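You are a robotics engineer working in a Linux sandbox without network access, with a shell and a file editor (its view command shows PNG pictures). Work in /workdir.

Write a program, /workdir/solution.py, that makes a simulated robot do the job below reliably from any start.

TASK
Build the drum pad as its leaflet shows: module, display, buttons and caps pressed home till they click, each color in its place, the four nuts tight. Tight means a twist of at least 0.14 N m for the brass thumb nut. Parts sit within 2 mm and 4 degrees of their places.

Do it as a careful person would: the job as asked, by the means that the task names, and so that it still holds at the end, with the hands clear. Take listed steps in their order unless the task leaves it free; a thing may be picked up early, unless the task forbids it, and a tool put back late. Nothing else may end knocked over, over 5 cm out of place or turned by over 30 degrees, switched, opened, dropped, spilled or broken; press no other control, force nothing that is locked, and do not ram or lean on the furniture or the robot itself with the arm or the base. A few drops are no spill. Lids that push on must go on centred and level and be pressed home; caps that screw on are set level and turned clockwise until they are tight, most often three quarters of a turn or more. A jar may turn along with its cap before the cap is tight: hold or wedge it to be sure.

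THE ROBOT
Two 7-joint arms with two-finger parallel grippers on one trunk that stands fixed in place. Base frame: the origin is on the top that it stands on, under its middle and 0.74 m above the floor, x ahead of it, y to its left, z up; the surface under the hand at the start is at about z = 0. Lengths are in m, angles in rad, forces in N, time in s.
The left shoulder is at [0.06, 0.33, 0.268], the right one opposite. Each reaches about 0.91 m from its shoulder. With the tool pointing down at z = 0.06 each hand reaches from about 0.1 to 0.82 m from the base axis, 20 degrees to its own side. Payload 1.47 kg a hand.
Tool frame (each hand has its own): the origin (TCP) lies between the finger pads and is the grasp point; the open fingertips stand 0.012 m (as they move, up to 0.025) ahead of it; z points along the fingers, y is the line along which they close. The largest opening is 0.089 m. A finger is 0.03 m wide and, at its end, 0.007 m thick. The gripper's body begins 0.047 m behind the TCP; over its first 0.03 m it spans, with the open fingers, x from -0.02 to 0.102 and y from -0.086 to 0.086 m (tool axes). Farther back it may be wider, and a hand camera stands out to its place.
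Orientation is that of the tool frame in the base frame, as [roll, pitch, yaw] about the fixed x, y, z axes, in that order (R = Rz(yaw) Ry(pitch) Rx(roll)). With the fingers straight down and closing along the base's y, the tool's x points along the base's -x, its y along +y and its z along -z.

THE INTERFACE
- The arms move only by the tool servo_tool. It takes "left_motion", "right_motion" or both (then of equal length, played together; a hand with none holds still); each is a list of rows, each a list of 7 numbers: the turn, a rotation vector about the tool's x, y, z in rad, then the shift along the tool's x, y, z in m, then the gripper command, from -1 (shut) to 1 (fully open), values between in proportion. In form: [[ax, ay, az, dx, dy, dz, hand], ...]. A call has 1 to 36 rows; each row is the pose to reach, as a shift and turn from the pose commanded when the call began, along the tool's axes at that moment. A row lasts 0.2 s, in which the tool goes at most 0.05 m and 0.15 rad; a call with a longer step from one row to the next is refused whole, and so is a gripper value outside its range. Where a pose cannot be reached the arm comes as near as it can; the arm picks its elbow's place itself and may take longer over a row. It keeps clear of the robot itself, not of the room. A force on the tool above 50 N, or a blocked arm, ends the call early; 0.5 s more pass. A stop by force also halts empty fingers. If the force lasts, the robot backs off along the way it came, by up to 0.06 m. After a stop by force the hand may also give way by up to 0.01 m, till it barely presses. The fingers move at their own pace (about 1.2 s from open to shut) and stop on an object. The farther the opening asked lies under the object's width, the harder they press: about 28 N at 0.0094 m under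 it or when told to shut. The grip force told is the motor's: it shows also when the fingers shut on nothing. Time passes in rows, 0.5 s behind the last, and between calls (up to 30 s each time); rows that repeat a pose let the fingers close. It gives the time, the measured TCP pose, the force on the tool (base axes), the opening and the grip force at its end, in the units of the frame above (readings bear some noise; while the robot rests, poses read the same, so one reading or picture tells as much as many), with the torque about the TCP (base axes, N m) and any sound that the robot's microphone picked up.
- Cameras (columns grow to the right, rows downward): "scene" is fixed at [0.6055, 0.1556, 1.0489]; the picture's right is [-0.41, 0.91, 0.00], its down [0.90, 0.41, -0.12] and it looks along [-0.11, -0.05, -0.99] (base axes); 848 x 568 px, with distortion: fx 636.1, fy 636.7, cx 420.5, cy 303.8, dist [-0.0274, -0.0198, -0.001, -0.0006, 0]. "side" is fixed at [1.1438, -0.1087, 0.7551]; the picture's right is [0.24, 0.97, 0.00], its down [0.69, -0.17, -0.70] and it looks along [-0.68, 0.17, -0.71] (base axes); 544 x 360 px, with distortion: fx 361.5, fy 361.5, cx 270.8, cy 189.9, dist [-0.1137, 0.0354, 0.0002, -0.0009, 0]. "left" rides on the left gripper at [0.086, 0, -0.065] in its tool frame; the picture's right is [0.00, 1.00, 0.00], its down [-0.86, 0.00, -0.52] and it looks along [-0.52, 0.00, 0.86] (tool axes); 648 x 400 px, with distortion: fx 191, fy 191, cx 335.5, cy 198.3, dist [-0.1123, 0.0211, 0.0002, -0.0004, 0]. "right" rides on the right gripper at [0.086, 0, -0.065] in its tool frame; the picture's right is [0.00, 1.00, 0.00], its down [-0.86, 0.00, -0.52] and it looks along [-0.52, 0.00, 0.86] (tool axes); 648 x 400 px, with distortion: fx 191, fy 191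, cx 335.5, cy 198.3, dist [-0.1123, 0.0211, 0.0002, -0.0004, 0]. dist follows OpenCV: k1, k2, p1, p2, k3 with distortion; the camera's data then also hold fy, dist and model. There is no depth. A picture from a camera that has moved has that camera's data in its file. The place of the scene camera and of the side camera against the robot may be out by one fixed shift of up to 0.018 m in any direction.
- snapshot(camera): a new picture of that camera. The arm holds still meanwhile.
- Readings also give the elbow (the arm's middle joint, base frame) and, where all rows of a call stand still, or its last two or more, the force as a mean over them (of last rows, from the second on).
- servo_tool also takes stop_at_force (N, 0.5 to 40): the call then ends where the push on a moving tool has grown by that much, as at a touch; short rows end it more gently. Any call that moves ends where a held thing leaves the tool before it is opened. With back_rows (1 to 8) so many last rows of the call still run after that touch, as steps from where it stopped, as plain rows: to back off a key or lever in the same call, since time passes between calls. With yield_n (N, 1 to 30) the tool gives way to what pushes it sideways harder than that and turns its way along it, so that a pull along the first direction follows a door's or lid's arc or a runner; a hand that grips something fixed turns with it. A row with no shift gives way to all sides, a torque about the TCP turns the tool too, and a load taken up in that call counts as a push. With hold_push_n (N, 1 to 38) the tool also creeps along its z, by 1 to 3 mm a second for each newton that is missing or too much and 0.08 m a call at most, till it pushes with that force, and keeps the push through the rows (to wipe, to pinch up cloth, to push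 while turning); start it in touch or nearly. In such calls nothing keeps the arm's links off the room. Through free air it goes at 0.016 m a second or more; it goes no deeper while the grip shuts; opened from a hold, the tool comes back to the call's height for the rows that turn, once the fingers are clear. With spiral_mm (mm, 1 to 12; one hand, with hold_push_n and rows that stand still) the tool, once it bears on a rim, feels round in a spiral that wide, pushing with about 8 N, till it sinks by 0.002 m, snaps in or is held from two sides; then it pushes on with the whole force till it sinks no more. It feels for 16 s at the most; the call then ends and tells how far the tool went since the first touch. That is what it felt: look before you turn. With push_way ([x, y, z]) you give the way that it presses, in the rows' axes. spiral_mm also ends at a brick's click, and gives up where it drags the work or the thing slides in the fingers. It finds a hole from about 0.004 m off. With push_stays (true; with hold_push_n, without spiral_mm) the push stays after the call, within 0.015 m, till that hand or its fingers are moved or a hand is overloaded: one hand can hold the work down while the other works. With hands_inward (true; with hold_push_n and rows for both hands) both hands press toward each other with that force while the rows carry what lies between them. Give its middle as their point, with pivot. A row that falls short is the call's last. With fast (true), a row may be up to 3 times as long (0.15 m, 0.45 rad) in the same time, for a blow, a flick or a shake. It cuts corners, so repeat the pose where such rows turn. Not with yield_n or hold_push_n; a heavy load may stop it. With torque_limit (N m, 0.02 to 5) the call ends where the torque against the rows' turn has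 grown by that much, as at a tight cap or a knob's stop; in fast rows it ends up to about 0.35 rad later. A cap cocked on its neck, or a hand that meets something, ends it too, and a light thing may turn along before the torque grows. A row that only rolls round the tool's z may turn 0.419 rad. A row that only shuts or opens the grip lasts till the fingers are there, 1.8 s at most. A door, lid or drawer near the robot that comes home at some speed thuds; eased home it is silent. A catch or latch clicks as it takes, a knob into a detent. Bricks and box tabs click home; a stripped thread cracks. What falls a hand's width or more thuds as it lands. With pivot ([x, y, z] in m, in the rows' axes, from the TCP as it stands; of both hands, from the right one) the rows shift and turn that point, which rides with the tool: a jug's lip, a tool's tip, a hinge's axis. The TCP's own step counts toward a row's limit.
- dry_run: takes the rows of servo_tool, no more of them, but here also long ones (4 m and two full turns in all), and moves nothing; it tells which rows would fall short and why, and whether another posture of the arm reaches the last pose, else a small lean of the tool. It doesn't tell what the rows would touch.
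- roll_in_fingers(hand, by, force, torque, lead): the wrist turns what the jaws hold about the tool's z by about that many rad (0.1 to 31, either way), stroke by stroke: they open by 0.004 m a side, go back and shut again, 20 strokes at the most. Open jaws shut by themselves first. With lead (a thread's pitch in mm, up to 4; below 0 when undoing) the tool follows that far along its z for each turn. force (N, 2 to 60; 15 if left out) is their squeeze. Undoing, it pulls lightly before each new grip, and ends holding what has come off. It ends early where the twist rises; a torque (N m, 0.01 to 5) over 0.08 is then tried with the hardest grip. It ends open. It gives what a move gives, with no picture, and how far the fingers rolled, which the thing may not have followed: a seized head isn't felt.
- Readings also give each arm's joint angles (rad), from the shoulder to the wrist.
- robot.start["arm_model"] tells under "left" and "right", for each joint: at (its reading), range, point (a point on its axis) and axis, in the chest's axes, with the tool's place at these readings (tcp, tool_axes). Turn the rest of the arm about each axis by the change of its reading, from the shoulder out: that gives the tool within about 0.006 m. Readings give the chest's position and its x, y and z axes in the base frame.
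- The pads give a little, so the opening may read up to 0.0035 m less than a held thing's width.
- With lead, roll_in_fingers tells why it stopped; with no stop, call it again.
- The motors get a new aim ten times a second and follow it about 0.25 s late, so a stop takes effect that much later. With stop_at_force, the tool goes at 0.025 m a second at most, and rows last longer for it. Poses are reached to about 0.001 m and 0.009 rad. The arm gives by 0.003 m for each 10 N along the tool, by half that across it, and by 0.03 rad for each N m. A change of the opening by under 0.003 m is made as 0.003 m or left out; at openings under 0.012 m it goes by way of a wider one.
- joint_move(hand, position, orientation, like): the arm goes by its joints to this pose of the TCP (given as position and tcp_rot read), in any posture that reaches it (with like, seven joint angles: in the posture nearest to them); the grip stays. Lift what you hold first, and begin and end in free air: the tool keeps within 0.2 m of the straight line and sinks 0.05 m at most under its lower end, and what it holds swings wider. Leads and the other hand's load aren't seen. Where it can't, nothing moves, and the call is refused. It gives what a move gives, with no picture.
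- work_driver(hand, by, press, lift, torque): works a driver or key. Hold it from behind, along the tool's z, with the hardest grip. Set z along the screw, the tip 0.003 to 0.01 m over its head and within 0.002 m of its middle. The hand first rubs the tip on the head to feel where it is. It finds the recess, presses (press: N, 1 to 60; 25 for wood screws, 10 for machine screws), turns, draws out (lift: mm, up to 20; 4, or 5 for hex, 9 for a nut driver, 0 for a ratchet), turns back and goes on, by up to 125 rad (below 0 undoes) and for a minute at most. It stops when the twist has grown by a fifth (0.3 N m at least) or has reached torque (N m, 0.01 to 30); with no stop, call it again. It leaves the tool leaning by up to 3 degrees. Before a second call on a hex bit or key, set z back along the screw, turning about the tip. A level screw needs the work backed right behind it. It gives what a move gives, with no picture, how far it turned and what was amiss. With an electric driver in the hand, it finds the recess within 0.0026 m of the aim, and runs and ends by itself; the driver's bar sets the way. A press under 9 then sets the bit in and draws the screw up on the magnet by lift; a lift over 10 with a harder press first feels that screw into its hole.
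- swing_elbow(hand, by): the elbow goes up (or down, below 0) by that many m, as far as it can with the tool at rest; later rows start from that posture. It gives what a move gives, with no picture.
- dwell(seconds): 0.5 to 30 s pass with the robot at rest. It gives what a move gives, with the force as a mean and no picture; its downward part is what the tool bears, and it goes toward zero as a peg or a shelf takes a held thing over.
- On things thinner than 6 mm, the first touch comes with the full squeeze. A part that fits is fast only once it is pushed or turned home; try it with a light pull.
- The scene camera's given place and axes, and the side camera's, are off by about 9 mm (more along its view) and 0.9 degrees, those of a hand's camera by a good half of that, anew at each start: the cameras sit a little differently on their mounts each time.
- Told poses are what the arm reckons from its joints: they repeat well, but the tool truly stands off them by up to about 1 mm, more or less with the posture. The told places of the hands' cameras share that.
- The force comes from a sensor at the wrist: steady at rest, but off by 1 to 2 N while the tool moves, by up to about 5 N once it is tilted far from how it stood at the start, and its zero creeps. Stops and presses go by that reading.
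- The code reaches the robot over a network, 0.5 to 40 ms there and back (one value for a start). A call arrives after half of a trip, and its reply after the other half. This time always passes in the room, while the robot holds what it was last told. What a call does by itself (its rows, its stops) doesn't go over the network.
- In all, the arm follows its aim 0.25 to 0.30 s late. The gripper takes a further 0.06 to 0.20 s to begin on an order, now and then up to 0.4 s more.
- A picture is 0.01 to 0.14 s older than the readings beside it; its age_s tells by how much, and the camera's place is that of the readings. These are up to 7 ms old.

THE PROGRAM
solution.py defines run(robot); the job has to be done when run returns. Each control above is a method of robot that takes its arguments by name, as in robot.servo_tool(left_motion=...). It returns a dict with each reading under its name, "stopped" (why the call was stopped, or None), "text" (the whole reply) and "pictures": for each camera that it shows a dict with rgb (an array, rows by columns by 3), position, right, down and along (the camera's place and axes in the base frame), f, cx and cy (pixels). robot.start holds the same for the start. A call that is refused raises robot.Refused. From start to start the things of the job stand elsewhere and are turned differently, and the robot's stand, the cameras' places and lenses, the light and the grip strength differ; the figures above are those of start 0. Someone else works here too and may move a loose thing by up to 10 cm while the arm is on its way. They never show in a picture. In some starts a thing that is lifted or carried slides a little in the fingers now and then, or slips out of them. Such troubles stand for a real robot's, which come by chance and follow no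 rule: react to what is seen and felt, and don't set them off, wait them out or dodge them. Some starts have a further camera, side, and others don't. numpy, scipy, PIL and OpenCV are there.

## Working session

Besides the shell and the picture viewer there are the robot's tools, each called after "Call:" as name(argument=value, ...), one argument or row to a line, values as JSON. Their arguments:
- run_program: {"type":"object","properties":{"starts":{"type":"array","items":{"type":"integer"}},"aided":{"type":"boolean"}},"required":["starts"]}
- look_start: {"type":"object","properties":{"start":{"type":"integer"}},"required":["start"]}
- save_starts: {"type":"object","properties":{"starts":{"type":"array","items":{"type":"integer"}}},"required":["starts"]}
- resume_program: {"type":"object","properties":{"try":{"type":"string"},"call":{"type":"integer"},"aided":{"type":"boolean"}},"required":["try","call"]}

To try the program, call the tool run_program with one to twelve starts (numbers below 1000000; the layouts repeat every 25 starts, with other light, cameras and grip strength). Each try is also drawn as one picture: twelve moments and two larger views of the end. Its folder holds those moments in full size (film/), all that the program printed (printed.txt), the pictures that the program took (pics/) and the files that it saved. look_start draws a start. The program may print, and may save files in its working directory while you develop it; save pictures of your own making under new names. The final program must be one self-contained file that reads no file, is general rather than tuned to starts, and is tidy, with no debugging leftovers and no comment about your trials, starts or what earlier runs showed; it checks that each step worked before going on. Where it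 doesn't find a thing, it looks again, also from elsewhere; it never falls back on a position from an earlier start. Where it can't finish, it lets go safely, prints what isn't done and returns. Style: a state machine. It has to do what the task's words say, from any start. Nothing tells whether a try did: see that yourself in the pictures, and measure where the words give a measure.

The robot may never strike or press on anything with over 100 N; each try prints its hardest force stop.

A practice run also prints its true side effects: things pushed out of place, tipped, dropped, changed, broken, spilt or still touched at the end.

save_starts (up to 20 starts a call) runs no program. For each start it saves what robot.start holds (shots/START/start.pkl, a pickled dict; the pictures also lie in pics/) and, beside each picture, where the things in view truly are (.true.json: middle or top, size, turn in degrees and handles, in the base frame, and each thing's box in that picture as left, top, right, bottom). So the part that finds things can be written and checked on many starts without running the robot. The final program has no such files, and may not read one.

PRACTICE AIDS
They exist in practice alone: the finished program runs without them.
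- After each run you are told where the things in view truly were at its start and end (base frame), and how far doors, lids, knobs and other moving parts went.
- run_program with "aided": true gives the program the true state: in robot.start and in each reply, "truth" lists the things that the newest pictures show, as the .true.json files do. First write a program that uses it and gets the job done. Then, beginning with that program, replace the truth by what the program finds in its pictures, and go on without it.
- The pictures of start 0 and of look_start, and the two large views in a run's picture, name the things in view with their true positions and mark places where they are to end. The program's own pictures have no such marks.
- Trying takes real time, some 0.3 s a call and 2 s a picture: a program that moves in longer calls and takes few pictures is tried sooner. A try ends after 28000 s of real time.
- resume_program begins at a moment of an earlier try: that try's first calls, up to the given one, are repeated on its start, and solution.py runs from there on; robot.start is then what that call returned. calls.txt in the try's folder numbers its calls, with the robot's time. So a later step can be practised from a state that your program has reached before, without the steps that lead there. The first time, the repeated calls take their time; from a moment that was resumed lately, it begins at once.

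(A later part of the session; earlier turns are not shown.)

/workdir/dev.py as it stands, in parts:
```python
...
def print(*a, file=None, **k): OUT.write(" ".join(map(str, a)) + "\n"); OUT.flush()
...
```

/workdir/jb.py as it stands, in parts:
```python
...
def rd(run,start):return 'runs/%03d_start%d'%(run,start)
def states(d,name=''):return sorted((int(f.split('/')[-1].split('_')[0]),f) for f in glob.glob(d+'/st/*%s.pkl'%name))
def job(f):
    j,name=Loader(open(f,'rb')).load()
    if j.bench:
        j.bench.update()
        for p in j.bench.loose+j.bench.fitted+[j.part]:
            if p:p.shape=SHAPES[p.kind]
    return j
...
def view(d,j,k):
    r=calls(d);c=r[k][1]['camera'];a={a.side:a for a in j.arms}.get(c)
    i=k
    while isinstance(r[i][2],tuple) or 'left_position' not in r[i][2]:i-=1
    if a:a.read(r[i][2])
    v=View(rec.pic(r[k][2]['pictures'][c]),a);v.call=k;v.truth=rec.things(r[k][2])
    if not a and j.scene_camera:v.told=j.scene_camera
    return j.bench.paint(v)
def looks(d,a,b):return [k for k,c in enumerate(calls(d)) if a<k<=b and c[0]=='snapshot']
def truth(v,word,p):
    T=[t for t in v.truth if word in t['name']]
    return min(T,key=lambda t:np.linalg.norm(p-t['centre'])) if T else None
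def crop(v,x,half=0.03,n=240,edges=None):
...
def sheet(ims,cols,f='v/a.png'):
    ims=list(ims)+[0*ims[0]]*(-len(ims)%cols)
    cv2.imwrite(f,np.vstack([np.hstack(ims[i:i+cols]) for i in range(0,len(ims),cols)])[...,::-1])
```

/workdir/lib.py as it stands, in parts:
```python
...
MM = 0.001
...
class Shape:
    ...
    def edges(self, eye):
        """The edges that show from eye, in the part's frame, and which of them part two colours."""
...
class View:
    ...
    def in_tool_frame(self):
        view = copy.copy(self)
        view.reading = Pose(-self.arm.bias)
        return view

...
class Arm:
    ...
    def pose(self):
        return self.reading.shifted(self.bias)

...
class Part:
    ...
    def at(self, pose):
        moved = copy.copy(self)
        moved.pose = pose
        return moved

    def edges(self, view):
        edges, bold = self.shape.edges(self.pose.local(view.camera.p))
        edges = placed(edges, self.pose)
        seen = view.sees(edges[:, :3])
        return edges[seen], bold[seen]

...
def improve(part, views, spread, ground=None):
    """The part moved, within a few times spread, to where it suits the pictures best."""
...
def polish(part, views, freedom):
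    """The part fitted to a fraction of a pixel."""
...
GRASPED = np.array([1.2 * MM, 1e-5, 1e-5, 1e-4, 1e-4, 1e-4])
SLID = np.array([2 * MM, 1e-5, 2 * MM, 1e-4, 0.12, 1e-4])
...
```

```bash
cd /workdir; cat src/e_parts.py; cat jb.py
```

```text
# ------------------------------------------------------------------------------------------------
# Finding the small parts
# ------------------------------------------------------------------------------------------------

class Part:
    """A small part as it was seen. score tells how well its shape suited the pictures."""

    def __init__(self, kind, colour, pose, score=0.0):
        self.kind, self.colour, self.pose, self.score = kind, colour, pose, score
        self.shape, self.askew, self.lead = SHAPES[kind], False, 0.0

    def at(self, pose):
        moved = copy.copy(self)
        moved.pose = pose
        return moved

    def edges(self, view):
        edges, bold = self.shape.edges(self.pose.local(view.camera.p))
        edges = placed(edges, self.pose)
        seen = view.sees(edges[:, :3])
        return edges[seen], bold[seen]

    @property
    def skin(self):
        return self.pose(self.shape.skin)


def ramp(value, low, high):
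    return np.clip((value - low) / (high - low), 0, 1).astype(np.float32)


def paint(view, mat):
    """Gives a view its layers: how much each pixel has each colour, and the edges' directions."""
    pixels = view.project(mat[view.sees(mat)])
    over_mat = np.zeros_like(view.clear)
    over_mat[tuple(pixels.T[::-1].astype(int))] = 1
    over_mat = cv2.morphologyEx(over_mat, cv2.MORPH_CLOSE, np.ones((11, 11)))
    wood = view.sample(pixels)
    wood = wood[(wood[:, 2] < 0.87 * wood[:, 1]) & (wood[:, 2] > 0.55 * wood[:, 1])
                & (wood[:, 0] > wood[:, 1]) & (wood[:, 0] < 1.4 * wood[:, 1]) & (wood[:, 0] < 250)]
    wood = np.median(wood / wood[:, 1:2], 0) if len(wood) > 40 else np.array([1.19, 1, 0.74])
    rgb = cv2.GaussianBlur(view.rgb, (0, 0), 0.6)
    r, g, b = np.moveaxis(np.log((rgb + 6) / (175 * wood + 6)).astype(np.float32), -1, 0)
    a, c = r - g, b - g
    around = cv2.medianBlur(view.rgb[..., 2].astype(np.uint8), 91 if view.arm else 61)
    gleam = np.log((rgb[..., 2] + 6) / (around + 6.0))
    grey = ramp(c, 0.04, 0.13) * ramp(c, 0.6, 0.4) * ramp(abs(a + 0.1), 0.35, 0.2)
    gold = ramp(c, -0.12, -0.35) * ramp(a, -0.45, -0.3) * ramp(a + 0.2 * c, 0.3, 0.15)
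    warm = ramp(a + 0.2 * c, -0.16, -0.06)
    blue = ramp(c, 0.36, 0.6) * ramp(a, -0.05, -0.25)
    view.tints = {
        "red": ramp(a, 0.2, 0.55) * ramp(c, -0.15, 0.05) * ramp(c, 0.7, 0.5),
        "green": ramp(a, -0.3, -0.6) * ramp(c, 0.25, 0.05), "blue": blue,
        "yellow": gold * (1 - 0.6 * warm), "brass": gold * (0.4 + 0.6 * warm),
        "white": grey * ramp(gleam + 0.5 * over_mat, 0.1, 0.33),
        "slate": np.maximum(blue, grey * ramp(gleam, -0.25, -0.6))}
    view.shade = g
    shades = np.stack([0.5 * g, a, 1.3 * c], -1)
    dx, dy = (cv2.Sobel(shades, -1, *order, scale=1 / 8) for order in ((1, 0), (0, 1)))
    field = np.stack([(dx * dx - dy * dy).sum(2), 2 * (dx * dy).sum(2)], -1)
    field /= np.linalg.norm(field, axis=2, keepdims=True) + 0.028 ** 2
    view.fields = [cv2.GaussianBlur(field * view.clear[..., None], (0, 0), s) for s in (0.6, 1.5)]


def sharpness(view, point):
    """Pixels a mm at point, counting less toward the picture's rim."""
    local = view.camera.local(point)
    return view.focus[0] * MM / np.linalg.norm(local, axis=-1) * np.sqrt(abs(unit(local)[..., 2]))


def shifted_points(part, points, steps):
    """Points of the part after each small shift and turn of it."""
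    reach = points @ part.pose.R.T
    return part.pose.p + steps[:, None, :3] + reach + np.cross(steps[:, None, 3:], reach)


def hole_merit(part, view, steps):
    """For each step, whether the end that faces the view is dark in its middle as it should be."""
    eye = unit(part.pose.local(view.camera.p))
    end = np.sign(eye[2])
    reach = np.r_[[np.zeros(3)], ring(0, 0, 0, 5.5, 6)[:, :3]] + UP * end * part.shape.height / 2
    points = shifted_points(part, reach, steps)
    shades = view.sample(view.project(points), view.shade)
    dark = ramp(np.median(shades[:, 1:], axis=1) - shades[:, 0], 0.08, 0.4)
    merit = 2 * dark - 1 if end in part.shape.holes else -dark
    return merit * ramp(abs(eye[2]), 0.25, 0.55) * view.sees(points[0]).all()


def suit(part, views, steps=np.zeros((1, 6)), blur=False):
    """For each small shift and turn of the part, how well its edges suit the pictures."""
    total, weight = np.zeros(len(steps)), 1e-9
    for view in views:
        edges, bold = part.edges(view)
        if not bold.any():
            continue
        points, scale = edges[:, :3], sharpness(view, part.pose.p)
        ways = np.concatenate([np.broadcast_to(np.eye(3)[:, None], (3,) + points.shape),
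                               np.cross(np.eye(3)[:, None], points - part.pose.p),
                               [edges[:, 3:], 0 * points]])
        pixels = view.project(points + 1e-4 * ways)
        slopes = (pixels[:7] - pixels[7]) / 1e-4
        normal = unit(slopes[6])[:, ::-1] * [1, -1]
        double = np.c_[normal[:, 0] ** 2 - normal[:, 1] ** 2, 2 * normal.prod(1)]
        pixels = pixels[7] + np.tensordot(steps, slopes[:6], 1)
        merit = np.einsum("sek,ek->s", view.sample(pixels, view.fields[blur]), double)
        for side in (1, -1):
            beside = pixels[:, bold] + side * (1.3 + 1.2 * scale * blur) * normal[bold]
            merit += side * view.sample(beside, view.tints[part.colour]).sum(1)
        middle = (pixels[:, bold] + pixels.mean(1, keepdims=True)) / 2
        merit += 0.5 * (view.sample(middle, view.tints[part.colour]) - 0.7).sum(1)
        if part.shape.holes and not blur:
            merit += 5 * hole_merit(part, view, steps)
        total += merit * scale
        weight += (bold.sum() + 0.3 * (~bold).sum()) * scale
    return total / weight / 2


SCATTER = np.random.default_rng(0).standard_normal((5, 150, 6)) * np.sign(np.arange(150))[:, None]


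def unrest(part, ground, steps):
    """For each step, by how much the part would sink into the ground or lack support."""
    points = shifted_points(part, part.shape.skin[::3], steps)
    sunk = (ground.widened(-3)(points) - points[..., 2]).max(1)
    gaps = points[..., 2] - ground.widened(3)(points)
    sides = [(points[0] - part.pose.p) @ level(a * 60 * DEG) > 2 * MM for a in range(6)]
    hanging = np.max([gaps[:, side].min(1) for side in sides], 0)
    return np.maximum(sunk - 0.8 * MM, 0) + np.maximum(hanging - MM, 0)


def improve(part, views, spread, ground=None):
    """The part moved, within a few times spread, to where it suits the pictures best."""
    def merit(steps, blur):
        scores = suit(part, views, steps, blur)
        return scores - 40 * unrest(part, ground, steps) if ground else scores

    for scatter, size in zip(SCATTER, (1, 0.7, 0.5, 0.3, 0.15)):
        steps = scatter * spread * size
        if not part.shape.box:
            steps[:, 3:] -= np.outer(steps[:, 3:] @ part.pose.axis, part.pose.axis)
        part = part.at(part.pose.nudged(steps[np.argsort(-merit(steps, size > 0.5))[:5]].mean(0)))
    part.score = float(merit(np.zeros((1, 6)), False)[0])
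    return part


def polish(part, views, freedom):
    """The part fitted to a fraction of a pixel."""
    start = part.pose
    for reach in (1.5, 1):
        pose, edges = part.pose, [e[bold] for e, bold in map(part.edges, views)]
        traced = [view.trace(e, reach) for view, e in zip(views, edges)]
        points = [pose.local(e[:, :3]) for e in edges]
        moved = start.step_to(pose)

        def residuals(step):
            return np.concatenate([edge_misfit(view, pose.nudged(step)(p), t)
                                   for view, p, t in zip(views, points, traced)])

        part = part.at(pose.nudged(
            least_squares(residuals, 6, lambda s: (moved + s) / freedom, 0.5, 2)))
    return part


def turn_to_tab(part, views):
    """A display turned so that its gold tab lies where the pictures show it; others as they are."""
    if part.kind != "display":
        return part
    angles = np.arange(-50, 50.1, 2) * DEG
    spots = part.pose(np.array([9, 10.5, 12])[:, None, None] * MM * level(angles - np.pi / 2)
                      + UP * part.shape.height / 2)
    gold = np.full(len(angles), 1e-6)
    for view in views:
        r, _, b = np.moveaxis(view.sample(view.project(spots)), -1, 0)
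        gold += np.maximum(r - 1.5 * b, 0).sum(0) * sharpness(view, part.pose.p)
    gold = ramp(gold / gold.max(), 0.3, 0.7)
    return part.at(part.pose * Pose.flat((0, 0, 0), gold @ angles / gold.sum()))


GRASPED = np.array([1.2 * MM, 1e-5, 1e-5, 1e-4, 1e-4, 1e-4])
SLID = np.array([2 * MM, 1e-5, 2 * MM, 1e-4, 0.12, 1e-4])


def in_fingers(part, view):
    """A held part, in the tool's frame, as the hand's view shows it; askew if it has slid."""
    views = [view.in_tool_frame()]
    part = turn_to_tab(part, views)
    kept = polish(improve(part, views, GRASPED), views, GRASPED)
    slid = improve(part, views, SLID)
    kept.askew, slid.askew = False, True
    return slid if slid.score > kept.score + 0.1 else turn_to_tab(kept, views)


def attitudes(kind, askew):
    """The ways in which a part can rest on even ground, or askew against a step."""
    yaws = np.arange(0, 360, 15) * DEG
    if SHAPES[kind].box:
        leans = [turn(level(a) * 25 * DEG) for a in yaws[::4]] if askew else [np.eye(3)]
        return [lean @ turn(UP * a) for lean in leans for a in yaws]
    lying = (84, 65, 108) if kind == "button" else (90, 55, 125)
    tipped = ([(25, yaws[::3]), (155, yaws[::3]), (lying[1], yaws), (lying[2], yaws)] if askew
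              else [(0, [0]), (180, [0]), (lying[0], yaws)])
    return [turn(UP * a) @ turn([0, tilt * DEG, 0]) for tilt, headings in tipped for a in headings]


def alike(a, b, angle=40 * DEG):
    """Whether two parts are of one kind and turned much the same way."""
    axes = slice(0 if a.shape.box else 2, 3)
    return a.kind == b.kind and (a.pose.R * b.pose.R).sum(0)[axes].min() > np.cos(angle)


EVEN = np.array([1.2 * MM, 1.2 * MM, 1e-5, 1e-4, 1e-4, 0.1])
ASKEW = np.array([1.2 * MM, 1.2 * MM, 1.2 * MM, 0.12, 0.12, 0.12])


def match(kind, colour, point, ground, views):
    """The likeliest poses near point for such a part at rest on the ground."""
    shape = SHAPES[kind]
    size = np.abs(shape.skin).max()
    ticks = np.arange(-8, 9) * 2 * MM
    shifts = np.array([(x, y, 0, 0, 0, 0) for x in ticks for y in ticks
                       if np.hypot(x, y) < 0.6 * size + 2 * MM])
    levels = np.unique(ground(point + ring(0, 0, 0, size / MM + 6, 16)[:, :3]))
    fits = []
    for askew in (False, True)[:len(levels)]:
        rough = []
        for axes in attitudes(kind, askew):
            part = Part(kind, colour, Pose(point, axes).at_height(shape.depth(axes)))
            points = shifted_points(part, shape.skin[::3], shifts)
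            rises = np.maximum((ground.widened(-3)(points) - points[..., 2]).max(1), levels[0])
            if not askew:
                rises = levels[np.abs(rises[:, None] - levels).argmin(1)]
            steps = shifts + np.outer(rises, [0, 0, 1, 0, 0, 0])
            scores = suit(part, views[:3], steps, True)
            rough.append(Part(kind, colour, part.pose.nudged(steps[scores.argmax()]), scores.max()))
        starts = []
        for part in sorted(rough, key=lambda part: -part.score):
            if len(starts) < 4 and part.score > 0.2 and not any(alike(part, s) for s in starts):
                starts.append(part)
        for part in starts:
            fit = improve(part, views, ASKEW if askew else EVEN, ground)
            fit.score, fit.askew = fit.score - 0.025 * askew, askew
            fits.append(fit)
    return fits


def blobs(views, grid, cell):
    """Places on a grid of points where the views agree on a colour, the clearest first."""
    weights = [view.sees(grid) * sharpness(view, grid) ** 2 for view in views]
    pixels = [view.project(grid) for view in views]
    found = []
    for colour in KINDS:
        share = sum(w * view.sample(p, view.tints[colour])
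                    for view, w, p in zip(views, weights, pixels)) / (sum(weights) + 0.05)
        core = ndimage.gaussian_filter(share, 4 * MM / cell)
        rise = core - 0.8 * ndimage.gaussian_filter(share, 20 * MM / cell)
        peaks = (rise == ndimage.maximum_filter(rise, int(18 * MM / cell))) & (rise > 0.2)
        found += list(zip(rise[peaks], itertools.repeat(colour), grid[peaks]))
    return sorted(found, key=lambda blob: -blob[0])


def identify(colour, point, ground, views):
    """The part of that colour near point, with its lead over the next best guess, or None."""
    fits = [fit for kind in KINDS[colour] for fit in match(kind, colour, point, ground, views)]
    if not fits:
        return None
    best = max(fits, key=lambda fit: fit.score)
    best.lead = best.score - max([fit.score for fit in fits if not alike(fit, best)], default=0)
    return turn_to_tab(polish(best, views, ASKEW if best.askew else EVEN), views)


# offline: load a job state and recorded views
import pickle,glob,sys,numpy as np,cv2,rec,lib
from lib import *
np.set_printoptions(suppress=True,linewidth=200,precision=2)
class Rb:
    class Refused(Exception):pass
class Loader(pickle.Unpickler):
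    def persistent_load(s,k):return Rb if k=='robot' else None
    def find_class(s,m,n):return getattr(lib,n) if hasattr(lib,n) and not m.startswith(('numpy','builtins','copy')) else super().find_class(m,n)
def rd(run,start):return 'runs/%03d_start%d'%(run,start)
def states(d,name=''):return sorted((int(f.split('/')[-1].split('_')[0]),f) for f in glob.glob(d+'/st/*%s.pkl'%name))
def job(f):
    j,name=Loader(open(f,'rb')).load()
    if j.bench:
        j.bench.update()
        for p in j.bench.loose+j.bench.fitted+[j.part]:
            if p:p.shape=SHAPES[p.kind]
    return j
_R={}
def calls(d):
    if d not in _R:_R.clear();_R[d]=rec.load(d)
    return _R[d]
def view(d,j,k):
    r=calls(d);c=r[k][1]['camera'];a={a.side:a for a in j.arms}.get(c)
    i=k
    while isinstance(r[i][2],tuple) or 'left_position' not in r[i][2]:i-=1
    if a:a.read(r[i][2])
    v=View(rec.pic(r[k][2]['pictures'][c]),a);v.call=k;v.truth=rec.things(r[k][2])
    if not a and j.scene_camera:v.told=j.scene_camera
    return j.bench.paint(v)
def looks(d,a,b):return [k for k,c in enumerate(calls(d)) if a<k<=b and c[0]=='snapshot']
def truth(v,word,p):
    T=[t for t in v.truth if word in t['name']]
    return min(T,key=lambda t:np.linalg.norm(p-t['centre'])) if T else None
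def crop(v,x,half=0.03,n=240,edges=None):
    c=v.camera;z=unit(x-c.p);a=unit(np.cross(c.R[:,1],z));b=np.cross(z,a);t=np.linspace(-half,half,n)
    P=x+t[None,:,None]*a+t[:,None,None]*b;m=v.project(P).astype(np.float32)
    im=cv2.remap(v.rgb,m[...,0],m[...,1],cv2.INTER_CUBIC).clip(0,255).astype(np.uint8)
    if edges is not None and len(edges):
        Q=edges[:,:3];q=(Q-c.p)*(np.linalg.norm(x-c.p)/((Q-c.p)@z))[...,None]+c.p-x
        for p in np.stack([q@a,q@b],-1)/(2*half)*(n-1)+(n-1)/2:
            if np.abs(p).max()<3000:cv2.circle(im,tuple(np.round(p*16).astype(int)),14,(255,0,255),-1,cv2.LINE_AA,4)
    return im
def sheet(ims,cols,f='v/a.png'):
    ims=list(ims)+[0*ims[0]]*(-len(ims)%cols)
    cv2.imwrite(f,np.vstack([np.hstack(ims[i:i+cols]) for i in range(0,len(ims),cols)])[...,::-1])
```

```bash
cd /workdir; for s in 27 31 35 37 36; do echo == $s; ./lg 17 $s | grep -i 'in_fingers\|SETBACK\|END\|fit_part\|height' | tail -32 | cut -c1-110; done; dmesg 2>/dev/null | tail -3; cat /sys/fs/cgroup/memory.events /sys/fs/cgroup/memory.peak 2>/dev/null
```

```text
== 27
 height 0.4 clicked False xy [-0.16 0.36]
 height 0.3 clicked False xy [-0.05 -0.4 ]
#104 165.4 fit_part the red cap at (-72, 52)
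 in_fingers sc 0.57 askew 0 [ 0.2 0. 0. 0. 0. -0. ]
 height 0.1 clicked True xy [0.83 0.77]
#138 219.1 fit_part the yellow cap at (-38, 52)
 in_fingers sc 0.51 askew 0 [ 0.9 -0. 0. -0. 0. -0. ]
 height -2.1 clicked False xy [ 0.29 -0.01]
#191 301.1 fit_part the green cap at (38, 52)
 in_fingers sc 0.70 askew 0 [ 0.2 -0. -0. -0. -0. -0. ]
 height -0.9 clicked True xy [-1.21 -1.16]
#219 344.4 fit_part the blue cap at (72, 52)
 in_fingers sc 0.52 askew 0 [ 0.3 0. 0. 0. 0. -0. ]
 height 0.5 clicked True xy [0.87 0.09]
SETBACK the red button at (24, -50) the right arm fell short
#260 407.9 fit_part the red button at (24, -50)
 in_fingers sc 0.85 askew 1 [-2.9 -0. 5. 0. 6.3 -0. ]
SETBACK the red button at (24, -50) it has slid in the fingers
#277 433.4 fit_part the red button at (24, -50)
 in_fingers sc 0.84 askew 1 [-2.9 -0. 5.4 0. 7.7 0. ]
SETBACK the red button at (24, -50) it has slid in the fingers
#294 460.6 fit_part the red button at (24, -50)
 in_fingers sc 0.84 askew 1 [-2. 0. 3.2 -0. 5.8 0. ]
SETBACK the red button at (24, -50) it has slid in the fingers
#310 485.0 fit_part the red button at (24, -50)
 in_fingers sc 0.87 askew 1 [-2.6 -0. 3.7 0. 7.3 0. ]
SETBACK the red button at (24, -50) it has slid in the fingers
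END 486.8.6865 ['the red button at (24, -50)', 'the blue button at (72, -50)', 'the blue module at (-54, 19)',
== 31
 height -0.0 clicked False xy [0.02 0.27]
 height 0.7 clicked False xy [ 0.07 -0.01]
#89 126.6 fit_part the red cap at (-72, 52)
 in_fingers sc 0.63 askew 0 [-0. -0. 0. 0. 0. -0.]
 height -1.1 clicked True xy [0.32 0.37]
#129 190.9 fit_part the yellow cap at (-38, 52)
 in_fingers sc 0.48 askew 0 [-1.8 -0. -0. 0. 0. 0. ]
 height -0.0 clicked True xy [-1.22 -0.86]
SETBACK the green cap at (38, 52) the fingers didn't close on it as they should
#172 265.5 fit_part the green cap at (38, 52)
 in_fingers sc 0.60 askew 0 [ 0.3 -0. 0. -0. -0. 0. ]
 height -0.1 clicked True xy [0.29 1.67]
#196 298.2 fit_part the blue cap at (72, 52)
 in_fingers sc 0.67 askew 0 [ 0.2 -0. -0. 0. 0. -0. ]
 height -0.0 clicked True xy [ 0.19 -0.3 ]
#243 374.0 fit_part the red button at (24, -50)
 in_fingers sc 0.78 askew 1 [-1.9 -0. 1.7 0. 9.4 -0. ]
SETBACK the red button at (24, -50) it has slid in the fingers
#259 401.4 fit_part the red button at (24, -50)
 in_fingers sc 0.79 askew 1 [-0.1 0. 0.5 -0. 11.2 0. ]
SETBACK the red button at (24, -50) it has slid in the fingers
#276 428.3 fit_part the red button at (24, -50)
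 in_fingers sc 0.78 askew 1 [-0.4 0. 0.1 -0. 7.3 0. ]
SETBACK the red button at (24, -50) it has slid in the fingers
#293 455.6 fit_part the red button at (24, -50)
 in_fingers sc 0.78 askew 1 [ 0.8 0. -0.2 -0. 7.8 0. ]
SETBACK the red button at (24, -50) it has slid in the fingers
#309 482.9 fit_part the red button at (24, -50)
 in_fingers sc 0.82 askew 1 [-1.4 -0. 1.2 -0. 10.3 -0. ]
SETBACK the red button at (24, -50) it has slid in the fingers
END 484.6.5205 ['the red button at (24, -50)', 'the blue button at (72, -50)', 'the blue module at (-54, 19)',
== 35
 in_fingers sc 0.75 askew 0 [-0.5 -0. 0. -0. -0. -0. ]
 height -2.5 clicked False xy [ 0.96 -0.1 ]
#121 174.7 fit_part the yellow cap at (-38, 52)
 in_fingers sc 0.45 askew 0 [-0.3 -0. 0. 0. 0. -0. ]
 height 0.1 clicked True xy [1. 0.72]
#143 204.5 fit_part the green cap at (38, 52)
 in_fingers sc 0.65 askew 0 [ 0.5 -0. 0. -0. -0. 0. ]
 height -1.2 clicked True xy [ 0.46 -0.1 ]
#163 242.6 fit_part the blue cap at (72, 52)
 in_fingers sc 0.53 askew 0 [ 0.2 -0. 0. 0. -0. 0. ]
 height -2.6 clicked False xy [1.21 0.5 ]
SETBACK the red button at (24, -50) the right arm was stopped on its way
#216 325.5 fit_part the red button at (24, -50)
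 in_fingers sc 0.85 askew 1 [-2.9 0. 3.1 0. 8. -0. ]
SETBACK the red button at (24, -50) it has slid in the fingers
#234 354.7 fit_part the red button at (24, -50)
 in_fingers sc 0.88 askew 0 [-0.3 0. 0. -0. 0. -0. ]
 height -0.1 clicked True xy [-0.21 -0.52]
SETBACK the blue button at (72, -50) the left arm fell short
#283 436.1 fit_part the blue button at (72, -50)
 in_fingers sc 0.87 askew 1 [-2.3 -0. 3.5 0. 7.3 0. ]
SETBACK the blue button at (72, -50) it has slid in the fingers
#300 462.6 fit_part the blue button at (72, -50)
 in_fingers sc 0.88 askew 1 [-2.3 -0. 3.6 0. 7.5 0. ]
SETBACK the blue button at (72, -50) it has slid in the fingers
#318 491.8 fit_part the blue button at (72, -50)
 in_fingers sc 0.87 askew 1 [-2.7 -0. 4.2 0. 7.5 0. ]
SETBACK the blue button at (72, -50) it has slid in the fingers
#336 521.0 fit_part the blue button at (72, -50)
 in_fingers sc 0.82 askew 1 [-2.5 -0. 3.9 0. 9.2 0. ]
SETBACK the blue button at (72, -50) it has slid in the fingers
END 524.0.6542 ['the blue button at (72, -50)', 'the blue module at (-54, 19)', 'the slate display at (0, 52)'
== 37
SETBACK the red cap at (-72, 52) the right arm fell short
#179 315.8 fit_part the red cap at (-72, 52)
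 in_fingers sc 0.70 askew 0 [-0.6 0. 0. 0. -0. 0. ]
 height -3.1 clicked False xy [2.22 0.57]
#223 387.2 fit_part the yellow cap at (-38, 52)
 in_fingers sc 0.49 askew 0 [-0.5 0. -0. 0. -0. 0. ]
 height -0.2 clicked True xy [ 0.82 -1.07]
#267 463.2 fit_part the green cap at (38, 52)
 in_fingers sc 0.71 askew 0 [ 0.5 -0. -0. 0. 0. 0. ]
 height -0.3 clicked True xy [0. 0.1]
#303 521.1 fit_part the blue cap at (72, 52)
 in_fingers sc 0.56 askew 0 [ 0.2 0. 0. 0. -0. 0. ]
 height -3.9 clicked True xy [0.34 0.08]
#344 593.2 fit_part the red button at (24, -50)
 in_fingers sc 0.82 askew 0 [ 0. 0. -0. -0. 0. -0.]
 height -0.1 clicked True xy [0.98 0.66]
#390 681.1 fit_part the blue button at (72, -50)
 in_fingers sc 0.88 askew 1 [-2.8 -0. 4.4 0. 9.7 0. ]
SETBACK the blue button at (72, -50) it has slid in the fingers
#407 711.6 fit_part the blue button at (72, -50)
 in_fingers sc 0.92 askew 1 [-1.8 -0. 3.1 0. 7.8 0. ]
SETBACK the blue button at (72, -50) it has slid in the fingers
#424 741.2 fit_part the blue button at (72, -50)
 in_fingers sc 0.87 askew 1 [-1.5 -0. 3.5 0. 7.6 0. ]
SETBACK the blue button at (72, -50) it has slid in the fingers
#441 769.7 fit_part the blue button at (72, -50)
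 in_fingers sc 0.87 askew 1 [-2.2 -0. 3.9 0. 8.8 0. ]
SETBACK the blue button at (72, -50) it has slid in the fingers
#457 798.6 fit_part the blue button at (72, -50)
 in_fingers sc 0.88 askew 1 [-2.6 -0. 3.9 0. 9.1 0. ]
SETBACK the blue button at (72, -50) it has slid in the fingers
END 800.5.4994 ['the blue button at (72, -50)', 'the blue module at (-54, 19)', 'the slate display at (0, 52)'
== 36
 height 0.1 clicked False xy [0.26 1.08]
 height 0.2 clicked False xy [ 0.65 -0.48]
#95 148.2 fit_part the red cap at (-72, 52)
 in_fingers sc 0.57 askew 0 [-0.1 0. 0. -0. -0. -0. ]
 height -1.3 clicked True xy [-0.31 -0.09]
#123 184.8 fit_part the yellow cap at (-38, 52)
SETBACK the yellow cap at (-38, 52) the right arm was stopped on its way
END 803.6.5484 ['the yellow cap at (-38, 52)', 'the green cap at (38, 52)', 'the blue cap at (72, 52)', 'the r
```

```bash
cd /workdir; cat src/b_kit.py
```

```text
# ------------------------------------------------------------------------------------------------
# The kit. Its frames have u to the right and v upward in the leaflet's view from above.
# ------------------------------------------------------------------------------------------------

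MAT = 9 * MM
BUTTON_HOLES = [(u, v) for v in (-8, -50) for u in (-72, -24, 24, 72)]
SHAFTS = [(u, 52) for u in (-72, -38, 38, 72)]
STUDS = [(-100, -72), (100, 72), (100, -72), (-100, 72)]
PINS = [(-48, -29), (48, -29), (78, 19)]


def is_purple(rgb):
    r, g, b = np.moveaxis(rgb, -1, 0)
    return ((b > 1.25 * g + 6) & (r > 1.05 * g + 3) & (b > r)).astype(np.float32)


def is_green(rgb):
    r, g, b = np.moveaxis(rgb, -1, 0)
    return ((g > 1.25 * r + 4) & (g > 1.1 * b + 4)).astype(np.float32)


def is_charcoal(rgb):
    r, g, b = np.moveaxis(rgb, -1, 0)
    return ((np.ptp(rgb, axis=-1) < 0.3 * g + 6) & (g < 135)).astype(np.float32)


def block(u, v, width, depth, low, high):
    """A box given in mm, as its lowest and its highest corner."""
    return np.array([(u - width / 2, v - depth / 2, low), (u + width / 2, v + depth / 2, high)]) * MM


def reverse(edges):
    return edges * [1, 1, 1, -1, -1, -1]


def riser(spacing, length):
    return [block(side * spacing, 0, 10, length, 0, 23) for side in (-1, 1)] + [
        block(0, 0, 2 * spacing, 14, 0, 16)]


class Panel:
    """One of the three large things. Its origin is the middle of its top, which rests at rest."""

    def __init__(self, size, rest, tint, face, edges, blocks, stand=()):
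        self.size, self.rest, self.tint = np.array(size) * MM, rest * MM, tint
        self.face, self.edges = np.vstack(face)[:, :3], np.vstack(edges)
        self.blocks, self.stand = blocks, stand

    def covers(self, pose, points, margin=0.0):
        return (np.abs(pose.local(points)[..., :2]) < self.size / 2 + margin).all(-1)


PANELS = {
    "case": Panel(
        (220, 164), 49, is_purple, [frame(0, 0, 0, 195, 140, 6, 5)],
        [frame(0, 0, 0, 219.7, 163.6, 18, 14), frame(0, 0, 0, 212.1, 156, 14, 10),
         frame(0, 0, -30.6, 148.9, 99.4, 14, 10)] + [ring(u, v, -28, 4.6, 8) for u, v in PINS],
        [block(0, 0, 220, 164, -40, -31)] + [block(u, v, 6, 6, -40, 15) for u, v in STUDS]
        + [block(u, v, 11, 11, -40, 0) for u, v in STUDS]
        + [block(u, 0, 4, 164, -40, 0) for u in (-108, 108)]
        + [block(0, v, 220, 4, -40, 0) for v in (-80, 80)]),
    "board": Panel(
        (180, 132), 25, is_green, [frame(0, 0, 0, 165, 70, 6, 3), frame(0, -10, 0, 90, 40, 3, 1)],
        [frame(0, 0, 0, 179.4, 131.4, 16, 12)] + [ring(u, v, 0, 2.5, 6) for u, v in PINS]
        + [frame(u + side, v, 0, 6.6, 10.6, 1, 2) for u, v in BUTTON_HOLES for side in (-5, 5)],
        [block(0, 0, 180, 132, -2, 0), block(0, 19, 20, 20, 0, 16), block(-54, 19, 36, 8, 0, 9),
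         block(0, 52, 20, 8, 0, 11.6)] + [block(u, v, 13, 13, 0, 8) for u, v in SHAFTS]
        + [block(u, v, 6, 6, 0, 42) for u, v in SHAFTS], riser(55, 96)),
    "plate": Panel(
        (220, 164), 27, is_charcoal, [frame(0, 0, 0, 195, 150, 6, 5), frame(0, 0, 0, 100, 55, 4, 0)],
        [frame(0, 0, 0, 219.6, 163.6, 16, 12), ring(0, 52, 0, 16.6, 20)]
        + [ring(u, v, 0, 12.1, 14) for u, v in BUTTON_HOLES]
        + [ring(u, v, 0, 4.7, 6) for u, v in SHAFTS],
        [block(0, 0, 220, 164, -4, 0)], riser(48, 122)),
}
MAT_BLOCK = block(0, -35.5, 856, 307, 0, 9)
LEAFLET = np.array([(-211, 0, 2), (211, 0, 2), (211, 146, 268), (-211, 146, 268)])
LEAFLET_EDGES = np.vstack([line(LEAFLET[k - 1], LEAFLET[k], 20) for k in range(4)])
LEAFLET_BLOCKS = [block(0, 146, 422, 292 * (1 - k / 14), 0, 268 * (k + 1) / 14) for k in range(14)]


class Shape:
    """A small part, about its middle: drums (radius, from, to) in mm, and marks on its two ends.

    Seen from outside, every edge has the part's own colour on its left.
    """

    def __init__(self, height, drums, top=(), bottom=(), box=None, bevel=0, holes=()):
        self.height, self.box, self.holes = height * MM, box, holes
        down = np.r_[0, 0, self.height / 2, 0, 0, 0]
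        skin = [ring(0, 0, z, r, int(r * 2.5))[:, :3] for radius, low, high in drums
                for z in np.linspace(low, high, int((high - low) / 3) + 2) for r in (radius, 4)]
        self.skin = np.vstack(skin + ([box_points(*np.array(box) * MM, 3 * MM)] if box else []))
        self.skin -= down[:3]
        drums = [(radius, max(low, bevel), min(high, height - bevel)) for radius, low, high in drums]
        self.drums = (np.reshape(drums, (-1, 3)) - [0, height / 2, height / 2]) * MM
        self.top, self.bottom = (np.reshape(marks, (-1, 6)) - down for marks in (top, bottom))
        rims = [(ring(0, 0, z, radius, int(radius * 1.8)) - down, way * UP)
                for radius, *ends in drums for z, way in zip(ends, (-1, 1))]
        self.rims = np.vstack([np.zeros((0, 9))] + [
            np.c_[rim, np.cross(rim[:, 3:], UP) + way] for rim, way in rims])

    def edges(self, eye):
        """The edges that show from eye, in the part's frame, and which of them part two colours."""
        rows = [self.rims]
        for radius, low, high in self.drums:
            half = np.arccos(min(1, radius / np.hypot(*eye[:2])))
            count = int((high - low) / (3.5 * MM) * np.hypot(*unit(eye)[:2]) + 0.5)
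            for share in (-1, -0.5, -0.17, 0.17, 0.5, 1) if self.holes else (-1, 1):
                out = level(heading(eye) + share * half)
                rows += [[np.r_[radius * out + UP * z, UP, out]]
                         for z in low + (high - low) * (np.arange(count) + 0.5) / max(count, 1)]
        points, tangents, outward = np.hsplit(np.vstack(rows), 3)
        rays = (points + 0.2 * MM * outward - eye)[:, None]
        enter, leave = np.sort((self.drums[:, 1:] - eye[2]) / (rays[..., 2:] + 1e-12), axis=2).T
        nearest = (-(rays[..., :2] @ eye[:2]) / ((rays[..., :2] ** 2).sum(2) + 1e-12)).T

        def free(limit):
            share = np.clip(nearest, enter, np.minimum(leave, limit)).T
            gap = np.linalg.norm(eye[:2] + share[..., None] * rays[..., :2], axis=2)
            return ((gap > self.drums[:, 0]) | (enter.T > limit)).all(1)

        sense = np.sign((np.cross(tangents, eye - points) * outward).sum(1, keepdims=True))
        marks = np.vstack([self.top[unit(eye - self.top[:, :3])[:, 2] > 0.2],
                           self.bottom[unit(eye - self.bottom[:, :3])[:, 2] < -0.2]])
        return (np.vstack([np.c_[points, tangents * sense][free(1)], marks]),
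                np.r_[free(9)[free(1)], np.ones(len(marks), bool)])

    def depth(self, axes):
        """How far it reaches below its middle when turned so."""
        return -float((self.skin @ axes[2]).min())


SHAPES = {
    "button": Shape(38.5, [(11.6, 0, 26.5), (14.4, 26.5, 30.8), (11.1, 30.8, 38.5)], bevel=0.7),
    "cap": Shape(17.6, [(9.2, 0, 17.6)], bottom=ring(0, 0, 0, 3.3, 8), bevel=0.9, holes=(-1,)),
    "nut": Shape(13, [(6.2, 0, 3.8), (9.8, 3.8, 13)], reverse(ring(0, 0, 13, 2.7, 6)),
                 ring(0, 0, 0, 2.7, 6), bevel=0.1, holes=(-1, 1)),
    "display": Shape(20, [(14.8, 9.2, 18.4)], reverse(np.vstack([
        ring(0, 0, 20.1, 13.5, 16)[np.r_[:10, 14:16]], frame(0, -10.5, 20.7, 9.6, 5.5, 5, 4)])),
        box=[(-13, -7, 0), (13, 7, 20)]),
    "module": Shape(14, [], np.vstack([
        frame(0, 0, 11.1, 46.1, 20.1, 12, 4), reverse(frame(4, 0, 12, 9, 9, 3, 3)),
        reverse(frame(-18.6, 0, 14.1, 8, 8, 3, 3)[:9])]), box=[(-23, -10, 0), (23, 10, 12)]),
}
KINDS = {"red": ("button", "cap"), "green": ("button", "cap"), "white": ("button",),
         "blue": ("button", "cap", "module"), "yellow": ("button", "cap"), "brass": ("nut",),
         "slate": ("display",)}


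class Fit:
    """How a kind of part is held and fitted, in mm and N.

    width is what the fingers span at the height waist, and neck what they span when they hold it
    for fitting, with their tips at the height tips. foot is its seat's height above the table.
    It meets its seat entry above that, and has found its way in if probe takes it below mouth.
    """

    def __init__(self, width, waist, neck, tips, foot, entry, mouth, probe):
        self.width, self.waist, self.neck, self.tips, self.foot, self.entry, self.mouth = (
            np.array([width, waist, neck, tips, foot, entry, mouth]) * MM)
        self.probe = probe


FITS = {"board": Fit(20, 10, 20, 5, 23, 7, 2, 8), "plate": Fit(24, 2, 24, 0, 49, 18, 2, 8),
        "module": Fit(20, 7, 20, 4, 25, 9.5, 7, 20), "display": Fit(30, 14.5, 30, 10, 31, 6.5, 4, 14),
        "nut": Fit(19.4, 8.4, 19.4, 3.5, 53, 11, 8, 8), "cap": Fit(18.4, 8.8, 18.4, 6, 55, 12, 8, 12),
        "button": Fit(28.8, 28.6, 22.2, 31.8, 26, 27, 6, 12)}


class Step:
    """A step of the leaflet: what is fitted, and its place in the case's frame."""

    def __init__(self, kind, colour=None, at=(0, 0)):
        self.kind, self.colour, self.at = kind, colour, at
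        top = ({"board": 25 * MM, "plate": 53 * MM}[kind] if kind in PANELS
               else FITS[kind].foot + SHAPES[kind].height / 2)
        self.place = Pose((at[0] * MM, at[1] * MM, top - PANELS["case"].rest))

    def __str__(self):
        return f"the {self.kind}" if self.kind in PANELS else f"the {self.colour} {self.kind} at {self.at}"


ROW = ("red", "yellow", "green", "blue")
STEPS = ([Step("board"), Step("module", "blue", (-54, 19)), Step("display", "slate", (0, 52)),
          Step("plate")] + [Step("nut", "brass", at) for at in STUDS]
         + [Step("button", *s) for s in zip(ROW + ("white", "white", "red", "blue"), BUTTON_HOLES)]
         + [Step("cap", *s) for s in zip(ROW, SHAFTS)])


# ------------------------------------------------------------------------------------------------
# The hand
# ------------------------------------------------------------------------------------------------

FULL_OPENING = 0.089
PAD = 15 * MM
MOUNT = Pose((0.0863, 0, -0.065), np.array([[0, 1, 0], [-0.85574, 0, -0.5174],
                                            [-0.5174, 0, 0.85574]]).T)
MOUNT_SPREAD = np.array([0.005, 0.005, 0.005, 0.01, 0.01, 0.01, 0.001])
FINGERTIPS = np.vstack([edge for side in (-1, 1) for edge in (
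    line((15, side * 46, 10.8), (15, side * 51.3, 10.8), 2),
    line((15, side * 51.6, 10), (15, side * 51.6, -5), 4),
    line((10, side * 44.35, 10.3), (-15, side * 44.35, 10.3), 4),
    line((-15, side * 44.35, 8), (-15, side * 44.35, -15), 4))])


def tip_lead(opening):
    """How far the fingertips stand ahead of the TCP."""
    return float(np.interp(opening / MM, [0, 20, 30, 45, 60, 75, 89],
                           [24.4, 25.4, 25.1, 23.5, 21, 17.3, 12.5])) * MM


def hand_boxes(opening):
    """The hand as boxes in the tool frame: pads, fingers, links, palm, camera, body and wrist."""
    inner, tip = opening / 2 / MM, tip_lead(opening) / MM
    halves = [((-15, inner, tip - 19), (15, inner + 6.5, tip)),
              ((-16, inner, tip - 40), (16, inner + 12, tip - 19)),
              ((-18, inner, -47), (18, inner + 34, tip - 44))]
    boxes = [((x0, side * y0, z0), (x1, side * y1, z1))
             for (x0, y0, z0), (x1, y1, z1) in halves for side in (-1, 1)]
    boxes += [((-21, -66 - inner / 2, -80), (21, 66 + inner / 2, -47)),
              ((66, -22, -95), (103, 22, -47)),
              ((-38, -60, -150), (38, 60, -80))]
    return np.array(boxes) * MM


@functools.lru_cache(64)
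def hand_skin(opening):
    """Points on the hand. All but the pads have a margin around them."""
    margins = np.array([0, 0, 1, 1, 3, 3, 3, 3, 3]) * MM
    spacings = np.array([5, 5, 8, 8, 12, 12, 15, 13, 22]) * MM
    return np.vstack([box_points(low - margin, high + margin, spacing)
                      for (low, high), margin, spacing in zip(hand_boxes(opening), margins, spacings)])
```

```bash
cd /workdir; cat > t20.py <<'E'
from jb import *
ims=[]
for run,st,k in [(17,25,306),(17,31,259),(17,35,234),(17,34,None)]:
    d=rd(run,st)
    S=states(d,'fit_part')
    f=[f for n,f in S if n==k][0] if k else S[2][1]
    k=k or S[2][0]
    j=job(f);L=looks(d,k,k+6)[0];v=view(d,j,L);vt=v.in_tool_frame()
    part=j.part.at(j.held)
    kept=polish(improve(part,[vt],GRASPED),[vt],GRASPED);slid=improve(part,[vt],SLID)
    print(st,k,part.pose.p/MM,kept.score,slid.score,truth(v,'button',(j.arm.pose*j.held).p),(j.arm.pose*j.held).p)
    for e in (None,kept.edges(vt)[0],slid.edges(vt)[0]): ims.append(crop(vt,part.pose.p,0.035,300,e))
sheet(ims,3)
E
OMP_NUM_THREADS=1 python3 t20.py
```

```text
25 306 [ 0.65  0.   37.96] 0.6944096045319074 0.8051746882080751 {'name': 'arcade button', 'centre': [0.448, 0.1, 0.098], 'size': [0.029, 0.029, 0.038], 'yaw': 50.0, 'tilt': 0, 'foot_top_z': [0.079, 0.117]} [0.45 0.1  0.1 ]
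31 259 [ 0.4   0.   38.01] 0.5912873902701313 0.7891097363428061 {'name': 'arcade button', 'centre': [0.536, -0.085, 0.099], 'size': [0.029, 0.029, 0.038], 'yaw': 104.0, 'tilt': 1, 'foot_top_z': [0.08, 0.119]} [ 0.54 -0.09  0.1 ]
35 234 [ 0.2   0.   37.77] 0.8781194483771535 0.9737160574113103 {'name': 'arcade button', 'centre': [0.535, 0.015, 0.099], 'size': [0.029, 0.029, 0.038], 'yaw': 166.0, 'tilt': 0, 'foot_top_z': [0.08, 0.118]} [0.53 0.02 0.1 ]
34 178 [-0.5   0.   37.71] 0.5583719988388125 0.6614682389807052 {'name': 'arcade button', 'centre': [0.444, -0.028, 0.1], 'size': [0.029, 0.029, 0.038], 'yaw': 5.0, 'tilt': 0, 'foot_top_z': [0.081, 0.119]} [ 0.44 -0.03  0.1 ]
```

View /workdir/v/a.png

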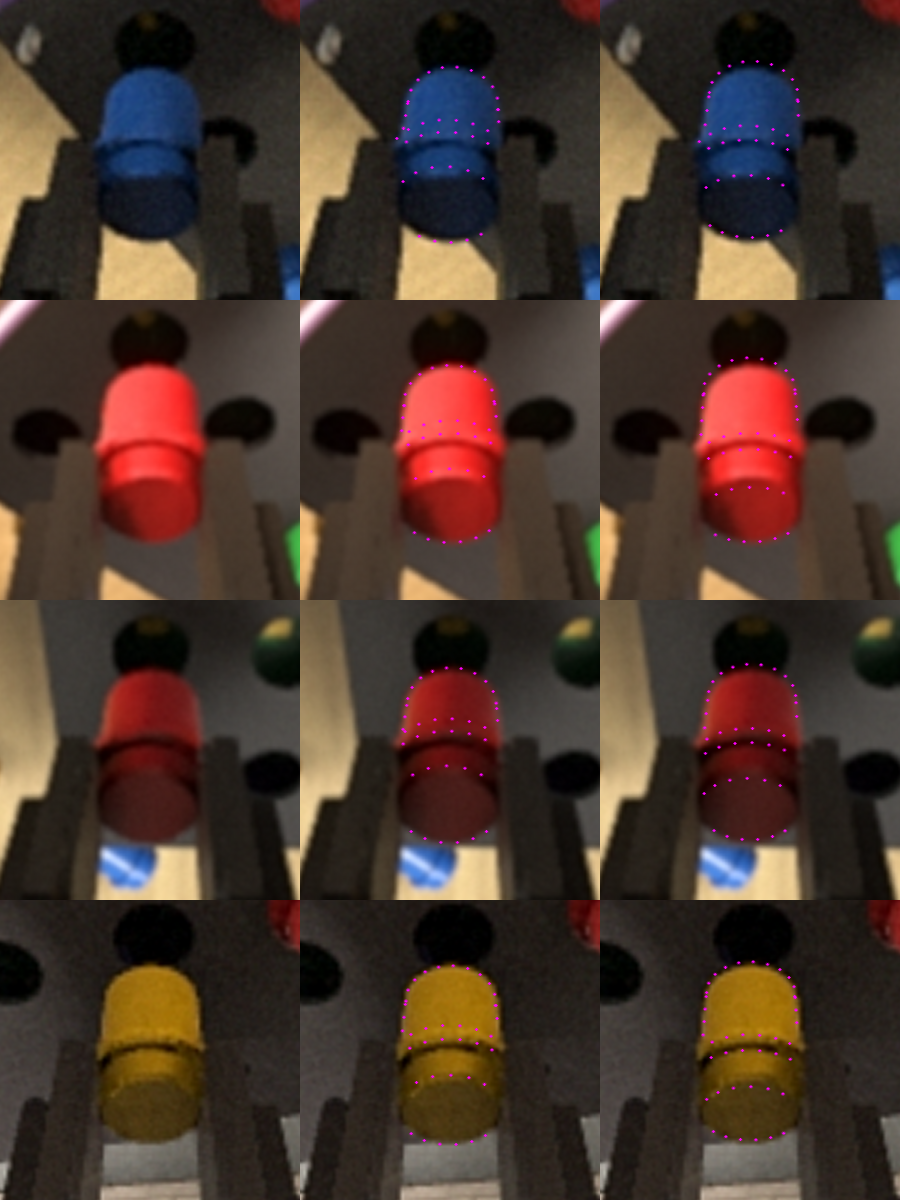

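```bash
cd /workdir; cat > t21.py <<'E'
from jb import *
import pickle
out=[]
for d in sorted(glob.glob('runs/01[5-7]_start*')):
    try: S=states(d,'fit_part')
    except Exception: continue
    for k,f in S:
        try:
            j=job(f);L=looks(d,k,k+6)[0];v=view(d,j,L);vt=v.in_tool_frame()
        except Exception as e: continue
        if not j.held: continue
        t=truth(v,{'cap':'zzz'}.get(j.part.kind,j.part.kind),(j.arm.pose*j.held).p)
        # keep only a window to save memory
        vt.arm=None
        out.append((d,k,j.part.kind,j.part.colour,j.held,vt,t,j.arm.pose))
        if len(out)%10==0:print(len(out),flush=True)
import collections;print(collections.Counter(o[2] for o in out))
def slim(v):
    v.rgb=v.rgb.astype(np.uint8);return v
keep=[]
for o in out:
    v=o[5];v.tints={o[3]:v.tints[o[3]].astype(np.float16)};v.fields=[f.astype(np.float16) for f in v.fields];v.shade=v.shade.astype(np.float16);v.rgb=v.rgb.astype(np.uint8)
pickle.dump(out,open('inhand.pkl','wb'))
E
sed -n 1,110p src/c_view.py
```

```text
# ------------------------------------------------------------------------------------------------
# Pictures
# ------------------------------------------------------------------------------------------------

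class View:
    """A picture with its camera. A hand camera's place follows from the tool's and its mount."""

    def __init__(self, picture, arm=None):
        self.rgb = np.asarray(picture["rgb"], np.float32)
        self.focus = np.array([picture["f"], picture.get("fy", picture["f"])])
        self.middle = np.array([picture["cx"], picture["cy"]])
        self.lens = np.array(picture.get("dist", np.zeros(5)), float)
        self.told = Pose(picture["position"],
                         np.stack([picture[k] for k in ("right", "down", "along")], 1))
        self.arm, self.reading = arm, arm.reading if arm else None
        self.boxes = hand_boxes(arm.opening)[:7] if arm else []
        self.tints = self.shade = self.fields = None
        self.mask_hand()

    def mask_hand(self):
        clear = np.ones(self.rgb.shape[:2], np.uint8)
        for low, high in self.boxes:
            corners = self.project(self.tool(box_points(low, high, 0.02)))
            cv2.fillConvexPoly(clear, cv2.convexHull(corners.astype(np.int32)), 0)
        self.clear = cv2.erode(clear, np.ones((5, 5)), borderValue=0)

    @property
    def tool(self):
        return self.reading.shifted(self.arm.bias)

    def in_tool_frame(self):
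        view = copy.copy(self)
        view.reading = Pose(-self.arm.bias)
        return view

    def hide(self, points):
        """Leaves out what these points cover."""
        pixels = self.project(points).astype(np.int32)
        cv2.fillConvexPoly(self.clear, cv2.convexHull(pixels), 0)
        self.clear = cv2.erode(self.clear, np.ones((3, 3)))

    @property
    def camera(self):
        return self.tool * self.arm.mount if self.arm else self.told

    def project(self, points, camera=None):
        local = (camera or self.camera).local(points)
        flat = local[..., :2] / np.maximum(local[..., 2:], 1e-3)
        flat = flat / np.maximum(np.linalg.norm(flat, axis=-1, keepdims=True) / 3, 1)
        return self._distort(flat) * self.focus + self.middle

    def _distort(self, flat):
        k1, k2, p1, p2, k3 = self.lens
        x, y = flat[..., 0], flat[..., 1]
        r2 = x * x + y * y
        gain = 1 + r2 * (k1 + r2 * (k2 + r2 * k3))
        return np.stack([x * gain + 2 * p1 * x * y + p2 * (r2 + 2 * x * x),
                         y * gain + 2 * p2 * x * y + p1 * (r2 + 2 * y * y)], -1)

    def sample(self, pixels, layer=None):
        """Values of the picture, or of a layer of its size, at pixels of any shape."""
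        layer = self.rgb if layer is None else layer
        flat = np.asarray(pixels, np.float32).reshape(-1, 2)
        padded = np.resize(flat, (len(flat) // 512 + 1, 512, 2))
        values = cv2.remap(layer, padded, None, cv2.INTER_LINEAR)
        values = values.reshape(-1, *layer.shape[2:])[:len(flat)]
        return values.reshape(np.shape(pixels)[:-1] + layer.shape[2:])

    def sees(self, points):
        """Whether points lie in the useful part of the picture and not behind the hand."""
        ahead = unit(self.camera.local(points))[..., 2] > 0.52
        return ahead & (self.sample(self.project(points), self.clear) > 0)

    def trace(self, edges, reach, masked=True):
        """For edge samples, the nearby picture edge: its pixel, the normal, whether it's found."""
        points = edges[:, :3]
        pixels = self.project(points)
        along = unit(self.project(points + edges[:, 3:] * 1e-4) - pixels)
        normal = along[:, ::-1] * [1, -1]
        steps = np.arange(-reach - 1, reach + 1.01, 0.5)
        comb = pixels[:, None] + steps[:, None] * normal[:, None]
        profile = sum(self.sample(comb + k * along[:, None]) for k in (-1, 0, 1)) / 3
        slope = np.linalg.norm(profile[:, 2:] - profile[:, :-2], axis=2)
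        steps = steps[2:-2]
        before, here, after = slope[:, :-2], slope[:, 1:-1], slope[:, 2:]
        merit = here * (here >= before) * (here >= after) * np.exp(-0.5 * (steps / reach) ** 2)
        best = (np.arange(len(points)), merit.argmax(1))
        bend = np.minimum(before[best] - 2 * here[best] + after[best], -1e-3)
        offset = steps[best[1]] + np.clip(0.25 * (before[best] - after[best]) / bend, -0.5, 0.5)
        found = (merit[best] > 3.5) & (self.sees(points) | (not masked))
        return pixels + offset[:, None] * normal, normal, found


def ground_grid(centre, half, cell, z):
    """Points of a level square grid; x grows with the columns and y with the rows."""
    ticks = np.arange(-int(half / cell), int(half / cell) + 1) * cell
    x, y = np.meshgrid(centre[0] + ticks, centre[1] + ticks)
    return np.stack([x, y, np.full_like(x, z)], -1)


def edge_field(view, grid):
    """Edges of the picture laid onto a grid, as cosine and sine of twice their direction."""
    top = view.sample(view.project(grid))
    top = np.log(cv2.GaussianBlur(top, (0, 0), 0.7) + 25)
    dx, dy = (cv2.Sobel(top, -1, *order, scale=1 / 8) for order in ((1, 0), (0, 1)))
    field = np.stack([(dy * dy - dx * dx).sum(2), -2 * (dx * dy).sum(2)], -1)
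    field /= np.linalg.norm(field, axis=2, keepdims=True) + 0.05 ** 2
    seen = cv2.erode(view.sees(grid).astype(np.uint8), np.ones((3, 3)))
    return cv2.GaussianBlur(field * seen[..., None], (0, 0), 0.7)
```

```bash
cd /workdir; OMP_NUM_THREADS=1 timeout 550 python3 t21.py; ls -la inhand.pkl
```

```text
10
20
30
40
50
60
70
80
90
Counter({'button': 39, 'module': 22, 'cap': 22, 'nut': 5, 'display': 4})
-rw-r--r-- 1 agent agent 381912188 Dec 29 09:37 inhand.pkl
```

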